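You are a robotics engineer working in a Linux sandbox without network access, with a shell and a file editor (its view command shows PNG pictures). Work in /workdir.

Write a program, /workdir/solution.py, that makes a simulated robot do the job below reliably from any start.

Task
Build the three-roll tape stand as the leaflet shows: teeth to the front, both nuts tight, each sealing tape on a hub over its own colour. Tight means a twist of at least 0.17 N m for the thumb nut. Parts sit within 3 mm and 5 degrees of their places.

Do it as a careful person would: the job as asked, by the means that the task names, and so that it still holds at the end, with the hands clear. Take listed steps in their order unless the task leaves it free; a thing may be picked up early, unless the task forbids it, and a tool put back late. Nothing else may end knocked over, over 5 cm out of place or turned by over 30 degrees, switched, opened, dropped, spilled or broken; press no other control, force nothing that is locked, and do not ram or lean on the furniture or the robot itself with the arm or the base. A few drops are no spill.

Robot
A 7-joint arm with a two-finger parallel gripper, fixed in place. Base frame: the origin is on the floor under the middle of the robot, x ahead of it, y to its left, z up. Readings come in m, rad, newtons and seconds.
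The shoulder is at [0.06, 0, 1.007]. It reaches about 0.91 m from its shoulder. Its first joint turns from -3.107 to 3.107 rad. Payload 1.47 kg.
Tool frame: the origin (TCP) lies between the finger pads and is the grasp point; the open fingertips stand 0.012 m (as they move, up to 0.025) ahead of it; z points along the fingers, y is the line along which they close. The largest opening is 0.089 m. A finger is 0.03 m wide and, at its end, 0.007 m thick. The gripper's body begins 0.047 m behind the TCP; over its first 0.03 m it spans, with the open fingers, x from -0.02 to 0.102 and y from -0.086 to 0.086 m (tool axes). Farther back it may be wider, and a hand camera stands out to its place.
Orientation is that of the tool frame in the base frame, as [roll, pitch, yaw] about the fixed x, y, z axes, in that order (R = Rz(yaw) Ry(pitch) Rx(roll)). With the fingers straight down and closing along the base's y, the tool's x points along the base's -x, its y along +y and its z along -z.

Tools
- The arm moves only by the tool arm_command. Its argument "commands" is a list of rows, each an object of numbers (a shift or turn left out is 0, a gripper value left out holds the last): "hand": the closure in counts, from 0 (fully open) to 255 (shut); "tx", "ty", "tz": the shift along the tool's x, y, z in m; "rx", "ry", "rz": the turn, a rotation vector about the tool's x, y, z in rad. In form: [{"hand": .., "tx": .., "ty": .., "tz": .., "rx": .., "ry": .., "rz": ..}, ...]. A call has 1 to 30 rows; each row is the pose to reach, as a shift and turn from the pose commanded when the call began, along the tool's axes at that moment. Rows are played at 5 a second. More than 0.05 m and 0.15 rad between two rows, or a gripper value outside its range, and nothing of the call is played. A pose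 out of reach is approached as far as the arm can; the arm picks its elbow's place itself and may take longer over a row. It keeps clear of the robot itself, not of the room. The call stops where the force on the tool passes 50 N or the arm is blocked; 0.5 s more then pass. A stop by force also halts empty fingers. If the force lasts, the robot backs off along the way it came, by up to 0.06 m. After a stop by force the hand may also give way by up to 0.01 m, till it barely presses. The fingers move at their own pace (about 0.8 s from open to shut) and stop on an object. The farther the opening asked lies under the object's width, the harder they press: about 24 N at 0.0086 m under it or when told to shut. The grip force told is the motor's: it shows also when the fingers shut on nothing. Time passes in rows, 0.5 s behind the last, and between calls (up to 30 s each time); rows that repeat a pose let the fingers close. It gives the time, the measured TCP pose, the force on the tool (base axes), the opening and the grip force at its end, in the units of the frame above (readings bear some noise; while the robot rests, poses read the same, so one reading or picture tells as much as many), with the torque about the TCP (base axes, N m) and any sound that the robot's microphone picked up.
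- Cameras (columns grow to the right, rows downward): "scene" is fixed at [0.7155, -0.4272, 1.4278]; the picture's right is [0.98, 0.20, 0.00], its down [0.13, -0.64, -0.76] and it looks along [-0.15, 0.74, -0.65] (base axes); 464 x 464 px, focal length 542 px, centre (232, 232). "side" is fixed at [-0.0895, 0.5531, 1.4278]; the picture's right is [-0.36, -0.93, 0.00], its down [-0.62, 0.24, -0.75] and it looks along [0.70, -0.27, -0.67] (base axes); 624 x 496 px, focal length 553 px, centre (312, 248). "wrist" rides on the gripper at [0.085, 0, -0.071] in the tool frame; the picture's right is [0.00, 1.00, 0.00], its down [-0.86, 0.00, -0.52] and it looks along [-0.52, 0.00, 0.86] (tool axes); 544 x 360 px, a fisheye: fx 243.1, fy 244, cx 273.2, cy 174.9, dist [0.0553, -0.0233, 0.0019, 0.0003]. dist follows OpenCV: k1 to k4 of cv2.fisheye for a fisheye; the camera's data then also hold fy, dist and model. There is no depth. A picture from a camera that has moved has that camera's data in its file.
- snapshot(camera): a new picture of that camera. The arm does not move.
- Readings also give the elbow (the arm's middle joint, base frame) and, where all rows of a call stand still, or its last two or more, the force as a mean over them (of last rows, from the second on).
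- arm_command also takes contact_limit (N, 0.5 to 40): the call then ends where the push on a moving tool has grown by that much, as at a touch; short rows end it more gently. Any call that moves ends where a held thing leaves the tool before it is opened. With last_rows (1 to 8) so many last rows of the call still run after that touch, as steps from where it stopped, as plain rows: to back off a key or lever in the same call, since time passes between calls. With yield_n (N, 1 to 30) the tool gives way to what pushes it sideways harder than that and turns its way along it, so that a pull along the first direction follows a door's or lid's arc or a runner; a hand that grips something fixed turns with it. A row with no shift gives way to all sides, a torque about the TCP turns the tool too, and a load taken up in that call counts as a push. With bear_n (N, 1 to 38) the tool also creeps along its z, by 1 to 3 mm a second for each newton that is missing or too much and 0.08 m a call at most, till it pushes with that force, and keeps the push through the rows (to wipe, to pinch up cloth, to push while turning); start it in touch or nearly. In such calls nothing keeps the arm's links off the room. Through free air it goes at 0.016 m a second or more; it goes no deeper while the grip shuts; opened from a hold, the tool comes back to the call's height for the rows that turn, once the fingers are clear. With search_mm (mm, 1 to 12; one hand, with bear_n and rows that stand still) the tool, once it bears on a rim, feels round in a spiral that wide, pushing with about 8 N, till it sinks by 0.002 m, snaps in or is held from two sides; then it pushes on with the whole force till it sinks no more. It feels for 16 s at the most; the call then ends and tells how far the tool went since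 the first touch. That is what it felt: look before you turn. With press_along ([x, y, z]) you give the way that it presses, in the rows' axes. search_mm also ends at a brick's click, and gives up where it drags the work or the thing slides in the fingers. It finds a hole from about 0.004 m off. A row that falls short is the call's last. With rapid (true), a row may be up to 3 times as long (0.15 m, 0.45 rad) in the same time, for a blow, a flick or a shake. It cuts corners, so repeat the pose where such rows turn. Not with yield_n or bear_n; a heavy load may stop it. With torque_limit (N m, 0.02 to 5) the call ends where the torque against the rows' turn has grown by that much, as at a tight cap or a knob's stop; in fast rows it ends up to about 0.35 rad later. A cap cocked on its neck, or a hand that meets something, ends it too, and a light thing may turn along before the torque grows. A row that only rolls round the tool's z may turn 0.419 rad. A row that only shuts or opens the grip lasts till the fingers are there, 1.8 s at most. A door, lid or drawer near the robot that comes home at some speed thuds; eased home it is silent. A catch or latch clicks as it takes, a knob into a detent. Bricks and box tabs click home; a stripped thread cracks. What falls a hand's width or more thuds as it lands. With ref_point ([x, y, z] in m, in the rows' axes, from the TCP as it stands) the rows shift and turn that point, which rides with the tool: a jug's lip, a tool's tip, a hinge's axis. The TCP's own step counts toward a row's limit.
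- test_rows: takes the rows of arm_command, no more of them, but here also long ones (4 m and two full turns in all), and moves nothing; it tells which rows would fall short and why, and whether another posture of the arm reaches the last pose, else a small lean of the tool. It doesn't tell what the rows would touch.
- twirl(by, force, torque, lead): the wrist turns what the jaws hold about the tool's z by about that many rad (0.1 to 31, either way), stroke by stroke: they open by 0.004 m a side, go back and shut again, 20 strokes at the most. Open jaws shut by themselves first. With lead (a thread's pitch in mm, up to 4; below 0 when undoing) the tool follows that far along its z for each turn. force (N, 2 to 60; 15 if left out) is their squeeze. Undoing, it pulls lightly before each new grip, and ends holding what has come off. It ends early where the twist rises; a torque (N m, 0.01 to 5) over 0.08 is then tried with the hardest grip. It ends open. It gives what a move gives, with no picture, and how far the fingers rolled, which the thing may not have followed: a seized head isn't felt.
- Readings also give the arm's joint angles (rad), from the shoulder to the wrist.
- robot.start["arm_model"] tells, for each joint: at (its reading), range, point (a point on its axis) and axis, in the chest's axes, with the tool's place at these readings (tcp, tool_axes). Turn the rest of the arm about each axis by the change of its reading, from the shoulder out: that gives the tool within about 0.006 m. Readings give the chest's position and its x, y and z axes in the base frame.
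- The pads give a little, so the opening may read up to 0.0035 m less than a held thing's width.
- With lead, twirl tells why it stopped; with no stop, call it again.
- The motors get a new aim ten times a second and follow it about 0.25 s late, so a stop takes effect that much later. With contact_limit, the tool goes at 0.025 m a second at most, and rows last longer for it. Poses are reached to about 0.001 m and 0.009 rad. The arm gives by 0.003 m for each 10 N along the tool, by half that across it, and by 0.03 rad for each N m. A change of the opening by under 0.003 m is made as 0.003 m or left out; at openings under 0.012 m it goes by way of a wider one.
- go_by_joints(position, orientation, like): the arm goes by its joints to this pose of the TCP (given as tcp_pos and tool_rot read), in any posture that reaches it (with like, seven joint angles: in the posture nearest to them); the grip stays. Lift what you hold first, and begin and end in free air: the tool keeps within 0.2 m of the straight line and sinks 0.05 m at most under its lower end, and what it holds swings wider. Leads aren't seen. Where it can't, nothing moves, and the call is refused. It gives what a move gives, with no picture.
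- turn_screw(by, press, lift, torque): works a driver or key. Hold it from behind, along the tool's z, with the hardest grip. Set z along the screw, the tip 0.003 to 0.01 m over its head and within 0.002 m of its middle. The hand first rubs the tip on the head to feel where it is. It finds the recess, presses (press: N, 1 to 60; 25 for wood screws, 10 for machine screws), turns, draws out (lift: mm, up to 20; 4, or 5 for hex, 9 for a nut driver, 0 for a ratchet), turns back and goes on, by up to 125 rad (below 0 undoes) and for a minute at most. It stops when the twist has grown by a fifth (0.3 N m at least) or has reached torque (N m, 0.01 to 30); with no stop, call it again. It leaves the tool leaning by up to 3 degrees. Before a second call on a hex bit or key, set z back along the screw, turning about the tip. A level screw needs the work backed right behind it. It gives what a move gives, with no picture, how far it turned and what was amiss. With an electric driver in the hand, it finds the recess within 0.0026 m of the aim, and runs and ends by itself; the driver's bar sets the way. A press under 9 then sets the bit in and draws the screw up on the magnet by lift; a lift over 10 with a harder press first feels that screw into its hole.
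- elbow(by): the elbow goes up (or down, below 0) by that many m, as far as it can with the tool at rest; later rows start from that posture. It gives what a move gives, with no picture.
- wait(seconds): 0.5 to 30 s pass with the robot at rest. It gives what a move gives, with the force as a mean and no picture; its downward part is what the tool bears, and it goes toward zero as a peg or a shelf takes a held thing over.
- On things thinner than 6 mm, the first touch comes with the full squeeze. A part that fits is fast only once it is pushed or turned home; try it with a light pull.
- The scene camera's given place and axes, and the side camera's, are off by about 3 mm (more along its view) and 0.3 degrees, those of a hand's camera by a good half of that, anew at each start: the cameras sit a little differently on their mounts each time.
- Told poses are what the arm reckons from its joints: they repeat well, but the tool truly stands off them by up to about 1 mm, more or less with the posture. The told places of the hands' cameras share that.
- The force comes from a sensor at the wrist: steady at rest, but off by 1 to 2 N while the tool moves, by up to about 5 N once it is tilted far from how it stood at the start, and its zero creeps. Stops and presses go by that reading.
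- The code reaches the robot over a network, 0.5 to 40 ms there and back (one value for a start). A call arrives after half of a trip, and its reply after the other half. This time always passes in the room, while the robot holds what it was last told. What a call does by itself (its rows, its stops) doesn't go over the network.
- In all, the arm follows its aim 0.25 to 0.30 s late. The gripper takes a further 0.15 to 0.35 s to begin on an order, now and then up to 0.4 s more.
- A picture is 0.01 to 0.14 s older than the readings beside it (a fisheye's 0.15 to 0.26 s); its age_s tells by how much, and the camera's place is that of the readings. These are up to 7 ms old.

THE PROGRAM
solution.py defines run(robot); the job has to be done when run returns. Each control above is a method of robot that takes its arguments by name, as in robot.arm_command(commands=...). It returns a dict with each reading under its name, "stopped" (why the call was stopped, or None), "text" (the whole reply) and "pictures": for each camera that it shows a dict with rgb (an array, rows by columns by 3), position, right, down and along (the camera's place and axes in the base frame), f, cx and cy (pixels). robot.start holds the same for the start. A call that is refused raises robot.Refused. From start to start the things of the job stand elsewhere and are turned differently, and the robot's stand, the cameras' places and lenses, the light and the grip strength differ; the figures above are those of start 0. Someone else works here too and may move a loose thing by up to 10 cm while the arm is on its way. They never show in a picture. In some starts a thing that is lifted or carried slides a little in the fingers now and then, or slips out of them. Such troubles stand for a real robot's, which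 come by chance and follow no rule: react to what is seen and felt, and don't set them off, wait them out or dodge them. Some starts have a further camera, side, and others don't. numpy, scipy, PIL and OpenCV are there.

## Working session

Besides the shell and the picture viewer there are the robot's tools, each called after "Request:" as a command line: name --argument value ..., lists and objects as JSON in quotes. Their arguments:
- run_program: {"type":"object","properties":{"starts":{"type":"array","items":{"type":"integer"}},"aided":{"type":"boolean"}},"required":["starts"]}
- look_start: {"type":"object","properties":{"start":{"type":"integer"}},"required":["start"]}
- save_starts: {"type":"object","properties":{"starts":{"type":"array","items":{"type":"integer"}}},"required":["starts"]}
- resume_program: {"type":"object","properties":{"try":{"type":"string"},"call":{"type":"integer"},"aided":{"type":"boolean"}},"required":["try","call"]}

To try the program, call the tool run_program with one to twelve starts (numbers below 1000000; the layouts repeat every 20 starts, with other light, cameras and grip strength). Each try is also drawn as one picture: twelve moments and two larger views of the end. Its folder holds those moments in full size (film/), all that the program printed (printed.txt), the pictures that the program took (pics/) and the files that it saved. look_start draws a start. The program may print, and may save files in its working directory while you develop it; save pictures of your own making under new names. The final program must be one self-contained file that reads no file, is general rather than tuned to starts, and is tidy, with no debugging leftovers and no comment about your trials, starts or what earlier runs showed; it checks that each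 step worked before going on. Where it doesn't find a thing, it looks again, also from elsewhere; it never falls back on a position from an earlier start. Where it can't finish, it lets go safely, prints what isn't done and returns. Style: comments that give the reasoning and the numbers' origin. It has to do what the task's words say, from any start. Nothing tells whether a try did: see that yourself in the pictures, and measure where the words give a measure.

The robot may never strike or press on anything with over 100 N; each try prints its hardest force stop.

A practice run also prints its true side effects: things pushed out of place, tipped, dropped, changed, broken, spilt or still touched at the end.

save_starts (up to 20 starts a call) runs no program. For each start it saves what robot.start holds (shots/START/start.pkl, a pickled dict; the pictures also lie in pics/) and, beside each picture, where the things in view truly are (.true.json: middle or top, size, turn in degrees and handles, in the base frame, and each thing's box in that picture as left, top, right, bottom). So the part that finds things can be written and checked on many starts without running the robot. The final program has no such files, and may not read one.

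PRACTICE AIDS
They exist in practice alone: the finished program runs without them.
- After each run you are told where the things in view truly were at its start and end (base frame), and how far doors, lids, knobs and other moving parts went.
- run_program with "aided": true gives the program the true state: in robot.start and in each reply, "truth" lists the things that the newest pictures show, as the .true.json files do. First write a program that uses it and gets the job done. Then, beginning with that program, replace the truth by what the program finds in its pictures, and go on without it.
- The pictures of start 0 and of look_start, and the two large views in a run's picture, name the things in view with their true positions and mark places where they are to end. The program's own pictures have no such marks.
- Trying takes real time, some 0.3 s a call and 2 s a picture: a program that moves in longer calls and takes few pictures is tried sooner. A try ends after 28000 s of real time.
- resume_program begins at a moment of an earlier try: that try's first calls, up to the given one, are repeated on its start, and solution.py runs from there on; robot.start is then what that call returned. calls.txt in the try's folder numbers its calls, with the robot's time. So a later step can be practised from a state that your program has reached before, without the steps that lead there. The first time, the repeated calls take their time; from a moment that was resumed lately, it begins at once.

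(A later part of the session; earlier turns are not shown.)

```bash
cd /workdir && cat src/c_vision.py
```

```text
# ---------------------------------------------------------------- seeing

class View:
    """A wrist picture. `mount` corrects the camera's told pose and is shared by all views."""

    def __init__(self, picture, tool, width, mount, heeded=None):
        self.picture, self.rgb = picture, picture["rgb"]
        self.smooth = cv2.GaussianBlur(self.rgb.astype(np.float32), (0, 0), 0.7)
        self.tool, self.width, self.mount = tool, width, mount
        self.fingers = fingers_shape(round(width), round(width), 1.5)
        self.heeded = np.ones(self.rgb.shape[:2], np.float32) if heeded is None else heeded
        self.told = frame(1000 * np.array(picture["position"]), [picture[k] for k in ("right", "down", "along")])
        self.focal = np.array([picture["f"], picture["fy"]])
        self.centre = np.array([picture["cx"], picture["cy"]]) - 0.5  # OpenCV counts from a pixel's middle
        self.dist = np.r_[np.asarray(picture["dist"])[::-1], 1.0]

    @property
    def camera(self):
        return self.told @ self.mount

    def project(self, points, camera=None):
        """Pixels of points, by OpenCV's fisheye model."""
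        local = place(inv(self.camera if camera is None else camera), points)
        radius = np.hypot(local[..., 0], local[..., 1]) + 1e-9
        angle = np.arctan2(radius, local[..., 2]).clip(max=1.5)
        scale = angle * np.polyval(self.dist, angle ** 2) / radius
        return self.centre + self.focal * local[..., :2] * scale[..., None]

    def in_frame(self, pixels):
        """Inside the lens's circle and above the gripper's body, which fills the last 45 rows."""
        rows = pixels[..., 1]
        return ((np.linalg.norm(pixels - self.centre, axis=-1) < 1.05 * self.focal[0])
                & (rows > 4) & (rows < len(self.rgb) - 48))

    def sees(self, points, others=()):
        """Which points are in the frame and hidden neither by the fingers nor by other parts."""
        seen = self.in_frame(self.project(points))
        for shape, pose in [(self.fingers, self.tool), *others]:
            back = inv(pose)
            seen[seen] = ~shape.hides(place(back, self.camera[:3, 3]), place(back, points[seen]))
        return seen

    def outline(self, shape, pose, others=()):
        """Points and tangents, in the shape's own frame, of its edges that show here."""
        points, tangents = shape.outline(place(inv(pose), self.camera[:3, 3]))
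        if shape.name == "pads":
            return points, tangents
        seen = self.sees(place(pose, points), others)
        columns, rows = self.project(place(pose, points[seen])).round().astype(int).T
        seen[seen] = self.heeded[rows, columns] > 0
        return points[seen], tangents[seen]

    def heeding(self, weights):
        return View(self.picture, self.tool, self.width, self.mount, weights)

    def without(self, others):
        """This view, but heedless of the edges that the other things account for."""
        view = self.heeding(self.heeded.copy())
        for shape, pose in others:
            points, tangents = self.outline(shape, pose, [other for other in others if other[1] is not pose])
            ends = self.project(place(pose, np.stack([points - 2.5 * tangents, points + 2.5 * tangents], 1)))
            cv2.polylines(view.heeded, list(ends.round().astype(np.int32)), False, 0, 2)
        return view

    def since(self, old):
        """This view, heeding next to nothing but what has changed since an old one from the same pose."""
        now, before = (np.log(view.smooth + 15) for view in (self, old))
        now -= np.median(now - before, axis=(0, 1))
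        near = np.ones((5, 5))  # the pose repeats to a pixel or two
        changed = np.maximum(now - cv2.dilate(before, near), cv2.erode(before, near) - now).max(2) > 0.12
        changed = cv2.morphologyEx(changed.astype(np.float32), cv2.MORPH_OPEN, np.ones((2, 2)))
        return self.heeding(cv2.dilate(changed, np.ones((9, 9))).clip(0.01))

    def sample(self, pixels, picture=None):
        pixels = pixels.astype(np.float32)
        return cv2.remap(self.smooth if picture is None else picture, pixels[..., 0], pixels[..., 1], cv2.INTER_CUBIC)

    def match(self, shape, pose, reach, others=()):
        """Looks across each visible model edge, `reach` pixels each way, for an edge in the picture.

        Returns the model points, the normals and pixels of what was found, and weights from 0 to 1.
        """
        points, tangents = self.outline(shape, pose, others)
        if not len(points):
            return points, np.zeros((0, 2)), np.zeros((0, 2)), np.zeros(0)
        pixels = self.project(place(pose, points))
        along = unit(self.project(place(pose, points + 0.1 * tangents)) - pixels)
        normals = along[:, ::-1] * (1, -1)
        offsets = np.arange(-reach - 1, reach + 1.01, 0.25)
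        across = pixels[:, None] + normals[:, None] * offsets[:, None]
        strips = [self.sample(across + k * along[:, None]) for k in (-1.2, 0, 1.2)]
        profile = np.mean(strips, 0)
        level = profile.mean(2)[:, 2:-2] + 25
        slope = np.linalg.norm(profile[:, 4:] - profile[:, :-4], axis=2)
        # An edge that merely crosses the model's changes the picture along it as well.
        drift = np.linalg.norm(strips[2] - strips[0], axis=2)[:, 2:-2] / 2.4
        contrast = (slope - drift).clip(0) / level * self.sample(across, self.heeded)[:, 2:-2].clip(0, 1)
        weight = (contrast ** 2 / (contrast ** 2 + 0.045 ** 2))[:, 1:-1]
        peak = (slope[:, 1:-1] >= slope[:, 2:]) & (slope[:, 1:-1] >= slope[:, :-2])
        offsets = offsets[3:-3]
        merit = peak * weight * (0.6 + contrast[:, 1:-1].clip(max=0.4)) * np.exp(-(offsets / reach) ** 2)
        i, best = np.arange(len(points)), merit.argmax(1)
        a, b, c = slope[i, best], slope[i, best + 1], slope[i, best + 2]
        found = offsets[best] + 0.125 * ((a - c) / np.minimum(a - 2 * b + c, -1e-6)).clip(-1, 1)
        return points, normals, pixels + normals * found[:, None], (peak * weight)[i, best]

    def misses(self, pose, matches, camera=None):
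        """How many pixels the matched model points lie beside their edges."""
        points, normals, found, _ = matches
        return ((self.project(place(pose, points), camera) - found) * normals).sum(1)

    def edges(self):
        """Each pixel's edge direction, as a complex number with the angle doubled; 0 to 1 in size."""
        tone = np.log(self.smooth.clip(0) + 25)
        dx, dy = (cv2.Sobel(tone, cv2.CV_32F, *order, scale=0.125) for order in ((1, 0), (0, 1)))
        edges = -((dx + 1j * dy) ** 2).sum(2) / ((dx * dx + dy * dy).sum(2) + 0.06 ** 2) * self.heeded
        return cv2.GaussianBlur(np.dstack([edges.real, edges.imag]), (0, 0), 1.5)

    def votes(self, points, directions):
        """Which points show; and how well the picture agrees with an edge through them in each direction."""
        seen = self.sees(points)
        column, row = self.project(points[seen]).round().astype(int).T
        rays = unit(place(inv(self.camera), points[seen])).astype(np.float32)
        ways = (directions @ self.camera[:3, :3]).astype(np.float32)
        # How the directions run in the picture; the lens is taken to keep angles, as it nearly does.
        bend = (rays[:, 0] + 1j * rays[:, 1]) / (1 + rays[:, 2])
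        runs = ways[:, :1] + 1j * ways[:, 1:2] - bend * (ways @ rays.T + ways[:, 2:])
        edges = self.edges[row, column].view(np.complex64)[:, 0]
        return seen, (edges * runs.conj() ** 2).real / (abs(runs) ** 2 + 0.05)

    def tint(self, points):
        """The summed colour, less its grey, at those of the points that show. Glare adds nothing to it."""
        points = points[self.sees(points)]
        if not len(points):
            return np.zeros(3)
        colours = self.sample(self.project(points)[None])[0]
        return (colours - colours.mean(1, keepdims=True)).sum(0)


@functools.lru_cache(maxsize=None)
def leans(shape):
    """The ways a shape can lie or lean, so far apart that some corner's height differs by 9 mm."""
    kept, profiles = [], np.full((1, len(shape.corners)), np.inf)
    grid = itertools.product(range(0, 181 // len(shape.flips), 2), [0] if shape.round else range(0, 360, 2))
    for lean in [*shape.lies, *(turn(Y, tilt * DEG) @ turn(Z, spin * DEG) for tilt, spin in grid)]:
        heights = (shape.corners - shape.corners.mean(0)) @ lean[2, :3]
        if np.ptp(heights) < 100 and abs(profiles - heights).max(1).min() > min(9, shape.radius / 4):
            kept.append(lean)
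            profiles = np.vstack([profiles, heights])
    return kept


# Directions in space, about 25 degrees apart; the first eight are level.
DIRECTIONS = np.array([place(turn(Z, yaw * DEG) @ turn(Y, -slope * DEG), X)
                       for slope, step, span in ((0, 22.5, 180), (28, 30, 360), (58, 45, 360), (90, 1, 1))
                       for yaw in np.arange(0, span, step)])


def evidence(views, points, directions, quorum):
    """How well the views agree on an edge through each point in each direction. Near views count most."""
    total = np.zeros((len(directions), len(points)), np.float32)
    weights, counts = np.full(len(points), 1e-9), np.zeros(len(points))
    for view in views:
        seen, votes = view.votes(points, directions)
        weight = 1 / ((points[seen] - view.camera[:3, 3]) ** 2).sum(1)
        total[:, seen] += weight * votes
        weights[seen] += weight
        counts += seen
    return total / weights * np.minimum(counts / quorum, 1)


def search(views, shape, lies, centre, radius, rise, cell, spins=None):
    """Yields poses of a shape, the likeliest first. It lies in one of the ways given, up to `rise` over `centre`.

    The evidence for edges is gathered in a grid of cubic cells. For each lie and spin, that along
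    the edges which show from above is then summed for all places at once.
    """
    size = int(shape.radius / cell) + 2
    half, storeys = int(radius / cell) + size, int(rise / cell) + 1
    side = 2 * half + 1
    # At an unknown height, one view can't tell a part from a chance likeness nearer or farther along its rays.
    directions, quorum = (DIRECTIONS, 3) if rise else (DIRECTIONS[:8], 1)
    templates = []
    for lie in lies:
        lie = shift(z=-shape.span(lie)[0]) @ lie
        outline, tangents = shape.outline(place(inv(lie), 1e5 * Z))
        upright = shape.round and abs(lie[2, 2]) > 0.999
        for spin in spins or ([SAME] if upright else yaws(min(2.2 * cell / shape.radius / DEG, 20))):
            rest = spin @ lie
            x, y, z = np.round(place(rest, outline) / cell).astype(int).T
            agree = abs(tangents @ rest[:3, :3].T @ directions.T)
            entries = np.column_stack([agree.argmax(1), (z * side + y + size) * side + x + size])
            templates.append((rest, np.unique(entries[agree.max(1) > 0.9], axis=0)))
    used = np.unique(np.concatenate([entries[:, 1] for _, entries in templates]) // side ** 2)
    level = cell * np.array([(x, y, 0) for y in range(-half, half + 1) for x in range(-half, half + 1)])
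    grid = np.zeros((len(directions), used.max() + storeys + 1, side * side), np.int16)
    for layer in np.unique(used[:, None] + np.arange(storeys)):
        grid[:, layer] = np.round(60 * evidence(views, centre + level + cell * layer * Z, directions, quorum))
    grid = grid.reshape(len(directions), -1)
    found = []
    for rest, entries in templates:
        score = np.zeros(storeys * side * side, np.int16)
        for direction, offset in entries.tolist():
            score += grid[direction, offset:offset + len(score)]
        score = score.reshape(storeys, side, side)[:, :-2 * size, :-2 * size]
        best = score.max(0)
        peaks = np.argwhere(best == cv2.dilate(best, np.ones((7, 7))))
        for y, x in peaks[np.argsort(-best[tuple(peaks.T)])[:300 // len(templates) + 3]]:
            step = cell * np.array([x + size - half, y + size - half, score[:, y, x].argmax()])
            found.append((best[y, x] / np.sqrt(len(entries)), shift(*centre + step) @ rest))
    return (pose for _, pose in sorted(found, key=lambda entry: -entry[0])[:3000])


def distinct(shape, poses, count):
    """The first so many of the poses that differ by 10 mm or 20 degrees."""
    kept = []
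    for pose in poses:
        offsets = (shape.offset(pose, other) for other in kept)
        if not any(np.linalg.norm(step) < 10 and angle < 20 * DEG for step, angle in offsets):
            kept.append(pose)
        if len(kept) == count:
            break
    return kept


def adjust(misses, weights, amounts, reach):
    """One robust Gauss-Newton step; the amounts are in units of their own uncertainty.

    Returns the new amounts and the support: the share of the visible edges that the pictures bear out.
    """
    now, ones = misses(amounts), np.eye(len(amounts))
    slopes = np.column_stack([(misses(amounts + 1e-3 * e) - now) / 1e-3 for e in ones])
    step = np.zeros(len(amounts))
    for _ in range(6):
        # Cauchy weights; neighbouring samples err alike, so each counts as good to a pixel only.
        trust = weights / (1 + ((now + slopes @ step) / (0.3 * reach)) ** 2)
        step = -np.linalg.solve(slopes.T @ (slopes * trust[:, None]) + ones, slopes.T @ (now * trust) + amounts)
    return amounts + step, np.mean(weights * np.exp(-((now + slopes @ step) / 0.9) ** 2))


def refine(views, shape, pose, spread, others=(), reaches=(4, 2.5, 1.5, 1.5), axes=None):
    """Fits a pose to the edges in the views, and returns it with its support.

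    `spread` says how far the given pose may be off (mm and rad, 0 for not at all) along and about
    the axes of the pose `axes`; these are the base frame's, at the part's origin, if left out.
    """
    axes = spot(pose) if axes is None else axes
    spread = np.asarray(spread, float)
    free = np.eye(6)[spread > 0] * spread
    amounts, support = np.zeros(len(free)), 0.0

    def moved(by):
        return axes @ nudge(by @ free) @ inv(axes) @ pose

    def misses(by):
        return np.concatenate([view.misses(moved(by), match) for view, match in zip(views, matches)])

    for reach in reaches:
        matches = [view.match(shape, moved(amounts), reach, others) for view in views]
        weights = np.concatenate([match[3] for match in matches])
        if len(weights) < 15:
            return pose, 0.0
        amounts, support = adjust(misses, weights, amounts, reach)
    return moved(amounts), support * len(weights) / (len(weights) + 8 * len(views))  # a few edges prove little


def shortlist(views, shape, poses, spread, others, reach=4):
    """Refines all the poses roughly, and the best four with their lookalikes finely. Returns poses and supports."""
    rough = [refine(views, shape, pose, spread, others, (reach, 4, 2.5)) for pose in poses]
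    return [refine(views, shape, pose @ alike, spread, others)
            for pose, _ in sorted(rough, key=lambda fit: -fit[1])[:4] for alike in shape.lookalikes]


def best_of(views, shape, poses, spread, others):
    return max(shortlist(views, shape, poses, spread, others), key=lambda fit: fit[1])


def calibrate(views, base):
    """Finds how the camera truly sits on the gripper from views of the base and of the finger pads.

    Sets the views' shared mount, and returns the base's pose and its support.
    """
    mount = views[0].mount
    seen = [refine([view], BASE, base, (5, 5, 3, 0.01, 0.01, 0.03), reaches=(7, 5, 3, 2, 1.5))[0] for view in views]
    on_base = [view.match(BASE, pose, 1.5) for view, pose in zip(views, seen)]
    # How far off may be: the mount, the base (the desk is level), and in each view the told
    # pose of the tool and the fingers, which have play along their closing line.
    spread = np.array([(2, 2, 2, 0.004, 0.004, 0.004), (10, 10, 10, 0, 0, 0.05)]
                      + [(0.3, 0.3, 0.3, 0.0005, 0.0005, 0.0005), (0, 0.6, 0, 0, 0, 0)] * len(views))
    amounts = np.zeros(np.count_nonzero(spread))

    def unpack(by):
        steps = spread.copy()
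        steps[spread > 0] *= by
        return [nudge(step) for step in steps]

    def misses(by):
        seat, moved, *errors = unpack(by)
        return np.concatenate(
            [view.misses(base @ moved, match, view.tool @ error @ inv(view.tool) @ view.told @ seat)
             for view, match, error in zip(views, on_base, errors[::2])]
            + [view.misses(view.tool @ play, match, view.told @ seat)
               for view, match, play in zip(views, on_pads, errors[1::2])])

    for reach in (8, 5, 3, 2, 1.5, 1.5):
        on_pads = [view.match(pads_shape(view.width), view.tool @ play, reach)
                   for view, play in zip(views, unpack(amounts)[3::2])]
        weights = np.concatenate([match[3] for match in on_base + on_pads])
        amounts, support = adjust(misses, weights, amounts, reach)
        mount[:] = unpack(amounts)[0]
    return base @ unpack(amounts)[1], support
```

```bash
cd /workdir && cat src/d_arm.py src/e_job.py
```

```text
# ---------------------------------------------------------------- the arm

class Arm:
    """The robot's controls in mm, and a model of its joints to choose postures by."""

    def __init__(self, robot, clearance):
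        self.robot, self.clearance = robot, clearance  # the latter tells how far points are from all things
        model = robot.start["arm_model"]
        chest = frame(1000 * np.array(robot.start["chest position"]), robot.start["chest axes"])
        self.at, self.limits = np.array(model["at"]), np.array(model["range"])
        self.limits[3, 0] = 0.2  # the robot keeps its elbow bent by 0.3 rad or so
        self.pivots = place(chest, 1000 * np.array(model["point"]))
        self.axes = unit(np.array(model["axis"])) @ chest[:3, :3].T
        self.modelled = chest @ frame(1000 * np.array(model["tcp"]), model["tool_axes"])
        self.shoulder = self.pivots[0]
        self.mount = np.eye(4)
        self.read(robot.start)

    def read(self, reply):
        self.pose = shift(*1000 * np.array(reply["tcp_pos"]))
        self.pose[:3, :3] = Rotation.from_euler("xyz", reply["tool_rot"]).as_matrix()
        self.aim = self.pose
        self.width = 1000 * reply["width"]
        self.force, self.torque = np.array(reply["ft_force"]), np.array(reply["wrist_torque"])
        self.joints = np.array(reply["joint angles"])
        self.stopped = reply["stopped"]
        return reply

    def reckon(self, joints):
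        """The tool's pose at these joint angles, how each joint shifts and turns it, and the joints' places."""
        pose, axes, pivots = np.eye(4), [], []
        for angle, pivot, axis in zip(joints - self.at, self.pivots, self.axes):
            axes.append(pose[:3, :3] @ axis)
            pivots.append(place(pose, pivot))
            pose = pose @ shift(*pivot) @ turn(axis, angle) @ shift(*-pivot)
        pose = pose @ self.modelled
        return pose, np.hstack([np.cross(axes, pose[:3, 3] - pivots), axes]).T, pivots

    def solve(self, goal, joints):
        """Joint angles near the given ones that reach the goal; the third, the elbow's swivel, stays."""
        scale = np.repeat((1 / 300, 1), 3)  # a turn counts as its sweep at a forearm's length
        for _ in range(25):
            pose, slopes, _ = self.reckon(joints)
            miss = (gap(pose, goal).reshape(2, 3) @ pose[:3, :3].T).ravel() * scale
            if np.linalg.norm(miss) < 2e-3:
                return (joints + np.pi) % (2 * np.pi) - np.pi
            slopes = slopes * scale[:, None] * (1, 1, 0, 1, 1, 1, 1)
            step = slopes.T @ np.linalg.solve(slopes @ slopes.T + 1e-3 * np.eye(6), miss)
            joints = joints + step / max(1, abs(step).max() / 0.6)
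        return None

    def strain(self, joints):
        """Grows near the joints' ends, as the elbow leaves its place on top, and as the wrist straightens."""
        if joints is None:
            return np.inf
        room = np.minimum(joints - self.limits[:, 0], self.limits[:, 1] - joints)
        if room.min() < 0.1:
            return np.inf
        return (12 * ((0.7 - room).clip(0) ** 2).sum() + joints[2] ** 2 + 0.1 * joints[4] ** 2
                + 6 * max(0.5 - abs(joints[5]), 0) ** 2)

    def posture(self, goal, then=(), near=False, bound=np.inf):
        """The easiest joint angles at the goal, from which the poses `then` follow; and their strain.

        With `near`, the way from the present angles counts as well. A strain over `bound` is of no interest.
        """
        azimuth = self.azimuth(goal)
        # The fingers and the wrist, 250 mm behind them, have to keep off the robot's own column.
        if min(self.reach(pose @ shift(z=-back)) for pose in (goal, *then) for back in (0, 250)) < 190:
            return None, np.inf
        twists = (0, -1.5, 1.5) if goal[2, 2] > -0.8 else (0,)
        seeds = [np.array([azimuth - swivel / 2, 0.2, swivel, 1.3, twist, 1.0, azimuth - heading(goal)])
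                 for swivel in (0, -0.5, 0.5, -1.0, 1.0) for twist in twists]
        best, least = None, bound
        for seed in seeds + near * [self.joints]:
            if seed[2] ** 2 > least:
                continue
            chain = [self.solve(goal, seed)]
            for pose in then:
                if chain[-1] is not None:
                    joints = self.solve(pose, chain[-1])
                    chain.append(joints if joints is None or abs(joints - chain[-1]).max() < 1.5 else None)
            strain = max(map(self.strain, chain))
            if strain < least:
                # The housing at the end of the forearm stands 70 to 90 mm off the sixth joint's middle.
                strain += max(100 - self.clearance([self.reckon(joints)[2][5] for joints in chain]), 0) ** 2 / 25
                strain += near * 0.05 * ((chain[0] - self.joints) ** 2).sum()
            if strain < least:
                best, least = chain[0], strain
        return best, np.inf if best is None else least

    def azimuth(self, pose):
        return np.arctan2(*(pose[:3, 3] - self.shoulder)[1::-1])

    def reach(self, pose):
        return np.linalg.norm((pose[:3, 3] - self.shoulder)[:2])

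    def stages(self, goal, end, count, aloft):
        """Poses and joint angles on the straight line to the goal, turned as the joints turn them."""
        origin = self.pose[:3, 3]
        for share in np.arange(1, count) / count:
            like = self.joints + share * (end - self.joints)
            swung = self.reckon(like)[0]
            for stage in map(aloft, (shift(*origin + share * (goal[:3, 3] - origin) - swung[:3, 3]) @ swung, swung)):
                joints = self.solve(stage, like)
                if self.strain(joints) < np.inf:
                    yield stage, joints
                    break
        yield goal, end

    def travel(self, goal, then, aloft):
        """Goes by the joints, in stages so short that the tool keeps near the straight line.

        `aloft` raises a pose clear of all things; the tool may sink 12 mm under that as it tilts.
        """
        end, _ = self.posture(goal, then, near=True)
        if end is None:
            raise Trouble("a pose is out of reach")

        def true(first, second, share):
            pose = self.reckon(first[1] + share * (second[1] - first[1]))[0]
            on_line = first[0] + share * (second[0] - first[0])
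            return np.linalg.norm((pose - on_line)[:3, 3]) < 25 and (aloft(pose) - pose)[2, 3] < 12

        for count in (1, 2, 3, 4, 6, 9):
            stages = [(self.pose, self.joints), *self.stages(goal, end, count, aloft)]
            if all(true(*pair, share) for pair in zip(stages, stages[1:]) for share in (0.25, 0.5, 0.75)):
                break
        for stage, joints in stages[1:]:
            if not self.swing(stage, joints):
                self.move(stage)
            if self.stopped:
                raise Trouble(f"the arm was stopped on its way: {self.stopped}")

    def swing(self, goal, joints):
        try:
            return self.read(self.robot.go_by_joints(
                position=(goal[:3, 3] / 1000).tolist(), like=joints.tolist(),
                orientation=Rotation.from_matrix(goal[:3, :3]).as_euler("xyz").tolist()))
        except self.robot.Refused:
            return None

    def anchor(self):
        """Commands the pose that the tool truly has; after a push or a drag the two are up to 10 mm apart."""
        self.swing(self.pose, self.joints)

    def play(self, poses, opening=None, **options):
        """Plays one row for each pose."""
        rows = []
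        for pose in poses:
            step = gap(self.aim, pose) / np.repeat((1000, 1), 3)
            rows.append(dict(zip(("tx", "ty", "tz", "rx", "ry", "rz"), step.round(4).tolist())))
            if opening is not None:
                rows[-1]["hand"] = round(np.clip(255 * (1 - opening / 89.5), 0, 255))
        reply = self.read(self.robot.arm_command(commands=rows, **options))
        # Rows count from the pose commanded, which the motors only meet to 1 mm and 0.009 rad.
        off = gap(poses[-1], self.pose)
        if not self.stopped and np.linalg.norm(off[:3]) < 1.5 and np.linalg.norm(off[3:]) < 0.012:
            self.aim = poses[-1]
        return reply

    def line(self, goal, pace):
        step = gap(self.aim, goal)
        n = int(max(np.linalg.norm(step[:3]) / pace, np.linalg.norm(step[3:]) / 0.1)) + 1
        return [self.aim @ nudge(step * k / n) for k in range(1, n + 1)]

    def move(self, goal, pace=25.0, opening=None, within=6.0):
        """Goes straight to the goal, `pace` mm a row."""
        for _ in range(2):
            poses = self.line(goal, pace) + [goal]
            for first in range(0, len(poses), 30):
                self.play(poses[first:first + 30], opening)
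                if self.stopped:
                    raise Trouble(f"the arm was stopped: {self.stopped}")
            if np.linalg.norm(gap(goal, self.pose)[:3]) < within:
                return
            self.anchor()
        raise Trouble("the arm fell short")

    def feel(self, goal, limit=4.0):
        """Goes slowly toward the goal till something pushes back. Returns the mm that were left.

        The force reads 1 to 2 N off while the tool moves, so only a touch that recurs counts.
        """
        left, zero, way = np.inf, self.force, unit(goal[:3, 3] - self.pose[:3, 3])
        for _ in range(5):
            self.play((self.line(goal, 3.0) + [goal])[:30], contact_limit=limit)
            before, left = left, np.linalg.norm(goal[:3, 3] - self.pose[:3, 3])
            if left < 1.5 or before - left < 1.5 or (zero - self.force) @ way > limit:
                break
        return left

    def jaws(self, opening):
        self.play([self.aim], opening)

    def rest(self):
        """Waits half a second for fresh readings."""
        aim = self.aim
        self.read(self.robot.wait(seconds=0.5))
        self.aim = aim

    def look(self):
        self.rest()  # a picture is up to 0.26 s old
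        return View(self.robot.snapshot(camera="wrist")["pictures"]["wrist"], self.pose, self.width, self.mount)


# ---------------------------------------------------------------- knowing where things are

class Part:
    def __init__(self, shape, pose, lost=False):
        self.shape, self.pose = shape, pose
        self.lost = lost      # it has to be searched for
        self.plain = 0.33     # the least support that confirms it; a part that is absent gets up to 0.25
        self.failures = 0     # tries to take it that came to nothing
        self.decoys = []      # poses where it seemed to be, but wasn't
        self.strayed = False  # it was found off its place, so it may be in the way
        self.fast = False     # the nuts hold it to the base, so it can't have gone anywhere
        self.tight = False


def spun(shape, pose):
    """The same attitude; a round part is spun about its axis so that its y is level."""
    return pose @ turn(Z, np.arctan2(-pose[2, 1], -pose[2, 0])) if shape.round else pose


def levelled(shape, pose):
    """The pose tipped into the nearest attitude in which the part can rest on a level top."""
    pose = spun(shape, pose)
    ups = [pose[:3, :3] @ lie[2, :3] for lie in (*shape.lies, SAME, DOWN, ROLLED, inv(ROLLED))]
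    up = max(ups, key=lambda up: up[2])
    middle = shift(*place(pose, shape.corners.mean(0)))
    return middle @ turn(unit(np.cross(up, Z)), np.arccos(min(up[2], 1))) @ inv(middle) @ pose


def sits(shape, pose, seat):
    """Inside the task's 3 mm and 5 degrees by what the camera may err; and fully down."""
    step, angle = shape.offset(seat, pose)
    return np.linalg.norm(step) < 2.6 and abs(step[2]) < 2 and angle < 3.5 * DEG


class Bench:
    """The things on the desk, and the looks that keep their poses up to date."""

    def __init__(self, robot):
        self.arm = Arm(robot, self.clearance)
        self.parts, self.base, self.holder, self.leaflet = [], None, None, None
        self.held, self.grip = None, None  # the part in the fingers, and its pose in the tool frame
        self.desk = DESK
        self.panorama = []                 # the first views of the whole desk

    def of(self, shape):
        return [part for part in self.parts if part.shape is shape]

    def others(self, *parts):
        return [(other.shape, other.pose) for other in self.parts if other not in parts and not other.lost]

    def clearance(self, points, *but):
        return min((shape.clearance(place(inv(pose), points)) for shape, pose in self.others(*but)), default=np.inf)

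    def riders(self, carrier):
        """The parts that lie on the base or on a holder."""
        if carrier.shape not in STANDING:
            return []
        return [part for part in self.parts if part.shape not in STANDING and part is not self.held and not part.lost
                and carrier.shape.clearance(place(inv(carrier.pose), [[*part.pose[:2, 3], self.desk + 2]])) < 0]

    def update(self, part, pose):
        for rider in self.riders(part):
            rider.pose = pose @ inv(part.pose) @ rider.pose
        part.pose, part.lost = pose, False

    # ------------------------------------------------------------ moving about

    def aloft(self, tool, load=np.inf):
        """The pose straight above, 25 mm clear of everything and of the finished stand's 90 mm.

        `load` is the height of the foot of a part that is yet to be taken there.
        """
        hand = hand_shape(18, 89)
        tops = [part.shape.span(part.pose)[1] for part in self.parts if part not in (self.held, self.leaflet)]
        top = self.desk + np.clip(max(tops, default=0) - self.desk, 90, 125)  # nothing stands taller than a plate on end
        lowest = min(hand.span(tool)[0], self.held.shape.span(tool @ self.grip)[0] if self.held else load)
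        tool = shift(z=max(top + 25 - lowest, 0)) @ tool
        while self.leaflet and separation(hand, tool, LEAFLET, self.leaflet.pose) < 10:
            tool = shift(z=20) @ tool  # the leaflet leans back, so there is more room higher up
        return tool

    def rise(self):
        if self.aloft(self.arm.pose)[2, 3] > self.arm.pose[2, 3] + 3:
            self.arm.move(self.aloft(self.arm.aim), within=25)

    def go(self, goal, then=(), opening=None):
        """Up, across and down to the goal, in a posture from which the poses `then` can follow."""
        self.rise()
        self.arm.travel(self.aloft(goal), [goal, *then], self.aloft)
        self.arm.move(goal, opening=opening)

    def look(self):
        view = self.arm.look()
        if self.held:
            self.held.pose = view.tool @ self.grip
        return view

    def look_at(self, point, yaw, lean, distance, opening=89):
        """A view of the point, shifted in or out if the arm needs it. `yaw` counts from outward."""
        arm = self.arm
        outward = shift(*point) @ turn(Z, arm.azimuth(shift(*point)))
        for shifted in np.arange(0, 400, 40) * (1 if arm.reach(outward) < 500 else -1):
            tool = self.aloft(outward @ shift(shifted) @ turn(Z, yaw * DEG) @ DOWN
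                              @ turn(Y, lean * DEG) @ shift(15, 0, -distance))
            if arm.posture(tool)[1] < 6:
                break
        self.go(tool, opening=None if self.held else opening)
        return self.look()

    def circle(self, pose, distance=110):
        """Three views of a place from all round."""
        return [self.look_at((*pose[:2, 3], self.desk + 30), yaw, lean, distance, opening)
                for yaw, lean, opening in ((-115, 8, 89), (0, 31, 50), (115, 8, 89))]

    def overview(self, again):
        """Views of all the desk within reach, from about the height where the arm starts."""
        views = []
        for azimuth in (-20, 35, 70) if again else (-40, 10, 55):
            point = place(shift(*self.arm.shoulder[:2], self.desk) @ turn(Z, azimuth * DEG), (600 - 50 * again) * X)
            views.append(self.look_at(point, 0, 33, 370))
        return views

    def changes(self):
        """Takes the first views of the whole desk again, to heed only what is new in them."""
        views = []
        for old in self.panorama:
            self.go(old.tool, opening=None if self.held else 89)
            views.append(self.look().since(old))
        return views

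    # ------------------------------------------------------------ finding

    def whole(self, carrier):
        """A standing thing and its riders as one shape, and the other things."""
        riders = self.riders(carrier)
        shape = Shape(carrier.shape.name, lookalikes=carrier.shape.lookalikes[1:]).add(carrier.shape)
        for rider in riders:
            shape.add(rider.shape, inv(carrier.pose) @ rider.pose)
        return shape if riders else carrier.shape, self.others(carrier, *riders)

    def spy_standing(self, part, views, centre, radius):
        """Searches the views for a thing that stands on the desk, among the edges of no known thing."""
        shape, others = self.whole(part)
        views = [view.without(others) for view in views]
        poses = search(views, shape, [SAME], np.array([*centre[:2, 3], self.desk]), radius, 0, 2.5)
        return best_of(views, shape, distinct(shape, poses, 8), (4, 4, 1, 0, 0, 0.05), others)

    def spy(self, part, views, centre, radius):
        """Like spy_standing, but a part may lie or lean on anything up to the plates' tops."""
        if part.shape in STANDING:
            return self.spy_standing(part, views, centre, radius)
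        shape, others = part.shape, self.others(part)
        views = [view.without(others) for view in views]
        cell = np.clip(shape.radius / 6, 3, 4)
        poses = search(views, shape, leans(shape), np.array([*centre[:2, 3], self.desk]), radius, 68, cell)
        poses = (pose for pose in poses if sum(view.in_frame(view.project(pose[:3, 3])) for view in views) > 1)
        # What seems afloat may rest on another lost part, so the very likeliest of those are tried too.
        poses = (pose for rank, pose in enumerate(poses) if self.credit(part, pose, 9) > (0 if rank < 30 else 0.9))
        fits = []
        for pose, support in shortlist(views, shape, [part.pose, *distinct(shape, poses, 40)],
                                       (4, 4, 4, 0.1, 0.1, 0.1), others, 7):
            # A free fit is often 10 degrees off, and with its two more freedoms it scores a little too well.
            level, borne = refine(views, shape, levelled(shape, pose), (2, 2, 2, 0, 0, 0.05), others)
            fits += [(level, borne * self.credit(part, level, 3)),
                     (pose, 0.87 * support * self.credit(part, pose, 4, leaning=True))]
        pose, support = max(fits, key=lambda fit: fit[1])
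        return spun(shape, pose), support

    def fits_in(self, part, pose, margin, *but):
        """Whether the part would keep this margin from the desk and from other things."""
        return part.shape.span(pose)[0] - self.desk > min(margin, -1) and all(
            separation(part.shape, pose, shape, at) > margin for shape, at in self.others(part, *but))

    def credit(self, part, pose, slack, leaning=False):
        """How far to believe in a pose: not at all inside a thing, far off or at a decoy; less if nothing bears it."""
        hollow = [self.base, *self.of(RACK), *self.of({HUB: TAPE, TAPE: HUB}.get(part.shape))]  # modelled as solid
        away = self.clearance([pose[:3, 3]], part, self.leaflet)
        if away > 180 or not self.fits_in(part, pose, -slack, *hollow) or any(apart(pose, at) < 8 for at in part.decoys):
            return 0.0
        gaps = [separation(part.shape, pose, shape, at) for shape, at in self.others(part)]
        return 1.0 if min(gaps + (not leaning) * [part.shape.span(pose)[0] - self.desk]) < slack else 0.65

    def stays(self, part, views):
        """Whether the views show the part at its pose, and no worse than at any pose a little off."""
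        if part.fast:
            return True
        others, shape = self.others(part), part.shape
        _, support = refine(views, shape, part.pose, (0.5, 0.5, 0.5, 0, 0, 0.004), others, (2.5, 1.5, 1.5))
        spread = (2, 2, 1, 0, 0, 0.02) if shape in STANDING else (2, 2, 2, 0.04, 0.04, 0.04)
        fits = [refine(views, shape, shift(z=height) @ part.pose, spread, others, (6, 4, 2.5, 1.5))
                for height in (0, 4, 8)]
        pose, best = max(fits, key=lambda fit: fit[1])
        part.lost = best < part.plain or (support < 0.85 * best and not sits(shape, pose, part.pose))
        return not part.lost

    def review(self, views, centre):
        """Checks the things round a place, since one that fell or was moved may have taken others with it."""
        near = [part for part in self.parts if not part.lost and part is not self.leaflet and part is not self.held
                and apart(part.pose, centre) < 50 + part.shape.radius]
        for part in sorted(near, key=lambda part: part.shape not in STANDING):
            if part.shape not in STANDING:
                self.stays(part, views)
            elif not self.refit(part, views, 3):
                pose, support = self.spy_standing(part, views, part.pose, 120)
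                if support > part.plain:
                    self.update(part, pose)

    def find(self, part):
        """Searches round where the part was last, then all over the desk; only a close look counts.

        A weak find is taken only after the search elsewhere has brought nothing better.
        """
        last, decoys = part.pose, part.decoys
        guess, finds = last, []
        for attempt in range(7):
            views = self.circle(guess)
            if part.shape not in STANDING:
                self.review(views, guess)
            if attempt == 0 and (part.shape in STANDING or self.credit(part, last, 4)) and self.stays(part, views):
                return views
            pose, support = self.spy(part, views, guess, 100 if attempt else 160)
            if apart(pose, guess) < 70 or support < 0.25:
                finds.append((support + 0.15 * (support > 0.2 and apart(pose, last) < 3), support, pose, views))
                merit, support, best, views = max(finds, key=lambda find: find[0])
                if merit > max(0.45 - 0.05 * len(finds), 0.27):
                    part.plain, part.decoys = min(0.33, 0.6 * support), decoys  # it may show but faintly in this light
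                    self.update(part, best)
                    part.strayed = True
                    return views
                part.decoys = part.decoys + [pose]
                views = self.changes() if len(finds) % 2 else self.overview(True)
                pose, _ = self.spy(part, views, last, 300)
            guess = pose
        part.decoys = []
        raise Trouble(f"the {part.shape.name} is nowhere to be seen")

    def refit(self, part, views, spread=2.0):
        """Follows a resting part from its last pose, if the views bear it out there."""
        pose, support = refine(views, part.shape, part.pose, (spread, spread, 1.0, 0, 0, spread / 100),
                               self.others(part), (6, 4, 2.5, 1.5, 1.5) if spread > 2 else (3, 2, 1.5))
        if support > part.plain:
            self.update(part, pose)
        return support > part.plain

    def track(self, part, views, spread=2.0):
        if not self.refit(part, views, spread):
            part.lost = True
            raise Trouble(f"the {part.shape.name} is not where it was")

    def survey(self):
        """Finds the base, calibrates the camera on it, then finds the holders with their parts, and the nuts."""
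        self.panorama = self.overview(False)
        views = list(self.panorama)
        self.base = Part(BASE, self.nowhere())
        close = self.discover(self.base, [], views, shift(*self.arm.shoulder) @ shift(300), 650)
        self.base.pose, _ = calibrate(close, self.base.pose)
        self.desk = self.base.pose[2, 3]
        patch = np.array(list(itertools.product((-7, 0, 7), AXLE_Y + np.array([-9, 0, 9]), [BASE_TOP])))
        patches = [sum(view.tint(place(self.base.pose @ shift(x), patch)) for view in close) for x in BAYS]
        views += close
        for holder, places in STATIONS:
            station = Part(holder, self.nowhere())
            parts = [Part(shape, station.pose @ pose) for shape, pose in places]
            close = self.discover(station, parts, views, self.base.pose, 450)
            for part in parts:
                poses = [part.pose @ alike for alike in part.shape.lookalikes]
                part.pose, support = best_of(close, part.shape, poses, (2, 2, 1, 0, 0, 0.02), self.others(part))
                part.lost = support < part.plain
            views += close
        self.holder = self.of(HOLDER)[0]
        self.note_leaflet(views)
        for _ in range(2):
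            nut = Part(NUT, self.base.pose)
            nut.pose, support = self.spy_standing(nut, views, self.base.pose, 400)
            nut.lost = support < nut.plain
            self.parts.append(nut)
        return patches, views

    def note_leaflet(self, views):
        """Adds the leaflet, which faces the robot, as an obstacle if it stands near the base."""
        leaflet = Part(LEAFLET, self.base.pose)
        facing = [turn(Z, self.arm.azimuth(leaflet.pose) + angle * DEG) for angle in range(-160, -19, 2)]
        poses = search(views, LEAFLET, [SAME], leaflet.pose[:3, 3], 300, 0, 3.0, facing)
        # Its long level edges leave its place along them open.
        poses = [pose @ shift(x) for pose in distinct(LEAFLET, poses, 20) for x in (-12, 0, 12)]
        leaflet.pose, support = best_of(views, LEAFLET, poses, (8, 8, 1, 0, 0, 0.03), self.others())
        if support > 0.3:
            self.leaflet = leaflet
            self.parts.append(leaflet)

    def nowhere(self):
        """A place for things that are yet to be found: behind the robot."""
        return shift(-1000, 0, self.desk)

    def discover(self, carrier, riders, views, centre, radius):
        """Finds a thing that stands on the desk, with the parts on it. Returns the close views that confirm it."""
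        self.parts += [carrier, *riders]
        for again in (False, True):
            if again:
                views += self.overview(True)
            pose, _ = self.spy_standing(carrier, views, centre, radius)
            close = self.circle(pose)
            shape, others = self.whole(carrier)
            pose, support = best_of(close, shape, [pose], (5, 5, 3, 0, 0, 0.05), others)
            if support > 0.25:
                self.update(carrier, pose)
                return close
        raise Trouble(f"the {carrier.shape.name} is nowhere to be seen")
```

```bash
cd /workdir && cat src/f_grasps.py
```

```text
# ---------------------------------------------------------------- how each part is handled

Grasp = namedtuple("Grasp", "cost pose width opening")  # the tool's pose in the part's frame
Way = namedtuple("Way", "grasp start end")              # the part's poses as taken and as put

# fitting: grasps that serve at its seat. turning: any others, to lay it down in one of the `rests`.
# looks: heights over the seat, the first for the approach. fall: from how high it drops in by itself,
# or 0 if it has to be guided all the way. release: how far the fingers have room to open there.
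Handling = namedtuple("Handling", "fitting turning rests looks fall release")


def pinch(cost, at, lean, width, inset, play=14):
    """Pads that take a thing `width` thick at the origin of `at`, closing along that frame's y.

    The camera's side faces its x and rises with `lean`. The origin lies `inset` mm inside the
    pads: from the side edge away from the camera (15 is the middle), and from their tip.
    """
    pose = at @ DOWN @ turn(Y, lean * DEG) @ shift(15 - inset[0], 0, inset[1] - tip_reach(width))
    return Grasp(cost, pose, width, width + play)


def all_round(shape, at, width):
    """Grasps from every direction about one closing line; shallow ones cost more."""
    grasps = [pinch(1 - min(side, 30 - side, tip) / 12, at @ face, lean, width, (side, tip), 9)
              for face in ([SAME] if shape.round else [SAME, ABOUT]) for lean in range(0, 360, 15)
              for side, tip in ((15, 12), (8, 8), (22, 8), (15, 5), (3.5, 3.5), (26.5, 3.5))]
    return [grasp for grasp in grasps if separation(BODY, grasp.pose, shape, SAME) > 5]


def handlings():
    across = turn(Z, np.pi / 2)
    # A pad is 30 mm wide and so is a bay: between the plates, only the corner of a leaning pad has room.
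    plate = [pinch(abs(lean) / 20, shift(0, 2, 42) @ across @ face, lean, 12, (15, 14))
             for face in (SAME, ABOUT) for lean in (0, 12, 24, 45, 58)]
    rod = [pinch(cost + abs(x) / 42, inv(TIPPED) @ shift(x), lean, 8, inset, 12) for x in BAYS
           for cost, lean, inset in ((0, 45, (7.5, 7.5)), (1.2, 45, (4.2, 4.2)), (1.4, 15, (7, 4.2)))]
    bar = [pinch(cost, shift(z=4) @ face, lean, 20, inset) for face in (SAME, ABOUT)
           for cost, lean, inset in ((0, 25, (11, 4.8)), (0.6, 0, (15, 2.5)), (1.5, 45, (2, 2)))]
    nut = [pinch(0, SAME, 0, 24, (15, 4), 16)]
    # A hub is taken by its flange, since the barrel has to enter the tape's core.
    hub = [pinch(abs(lean - 30) / 30 + (12 - depth) / 8, shift(z=12.75), lean, 31,
                 (depth * np.sin(lean * DEG) + (1 if lean > 0 else 29), depth * np.cos(lean * DEG)))
           for lean in (30, 45, 60, -30) for depth in (12, 7)]
    # A roll turns by a right angle in the hand, which can lean 60 degrees one way and, for the
    # camera, 30 the other. The pads' corner that ends lowest goes 9 mm past the roll's axis.
    roll = [pinch((17 - height) / -10 + 1, shift(9, 0, height), 60, 58, (30, 0), 12) for height in (7, 10, 13, 16)]
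    on_end = [ROLLED, inv(ROLLED)]
    aslant = [turn(X, side * 46 * DEG) for side in (-1, 1)]  # a bar on its side falls flat from there
    return {
        PLATE: Handling(plate, all_round(PLATE, shift(0, 2, 30) @ across, 12)
                        + all_round(PLATE, shift(0, 9, 28) @ ROLLED @ turn(Y, np.pi / 2), 56),
                        [SAME, *on_end, TIPPED, inv(TIPPED)], (45, 14, 11), 0, 12),
        ROD: Handling(rod, [grasp for x in (-50, -25, 0, 25, 50) for grasp in
                            (pinch(abs(x) / 30 + (12 - tip) / 10, inv(TIPPED) @ shift(x), lean, 8, (15, tip))
                             for lean in (0, 25) for tip in (12, 5.5, 2))],
                      [TIPPED], (45, 28, 19), 12.5, 8),
        BAR: Handling(bar, all_round(BAR, shift(z=4), 20) + all_round(BAR, shift(0, 3, 4) @ ROLLED, 8),
                      [SAME, *aslant], (50, 25, 22), 0, 7),
        NUT: Handling(nut, all_round(NUT, SAME, 24), [SAME, TIPPED], (40, 12, 9), 0, 10),
        HUB: Handling(hub, all_round(HUB, shift(z=-2), 24) + all_round(HUB, shift(z=12.75), 31),
                      [HUB.lies[1]], (55, 38, 27), 17, 9),
        TAPE: Handling([], all_round(TAPE, SAME, 58), [SAME], (), 0, 10),
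        ROLL: Handling(roll, all_round(ROLL, SAME, 58), [SAME], (55, 40, 22), 16, 8),
    }
```

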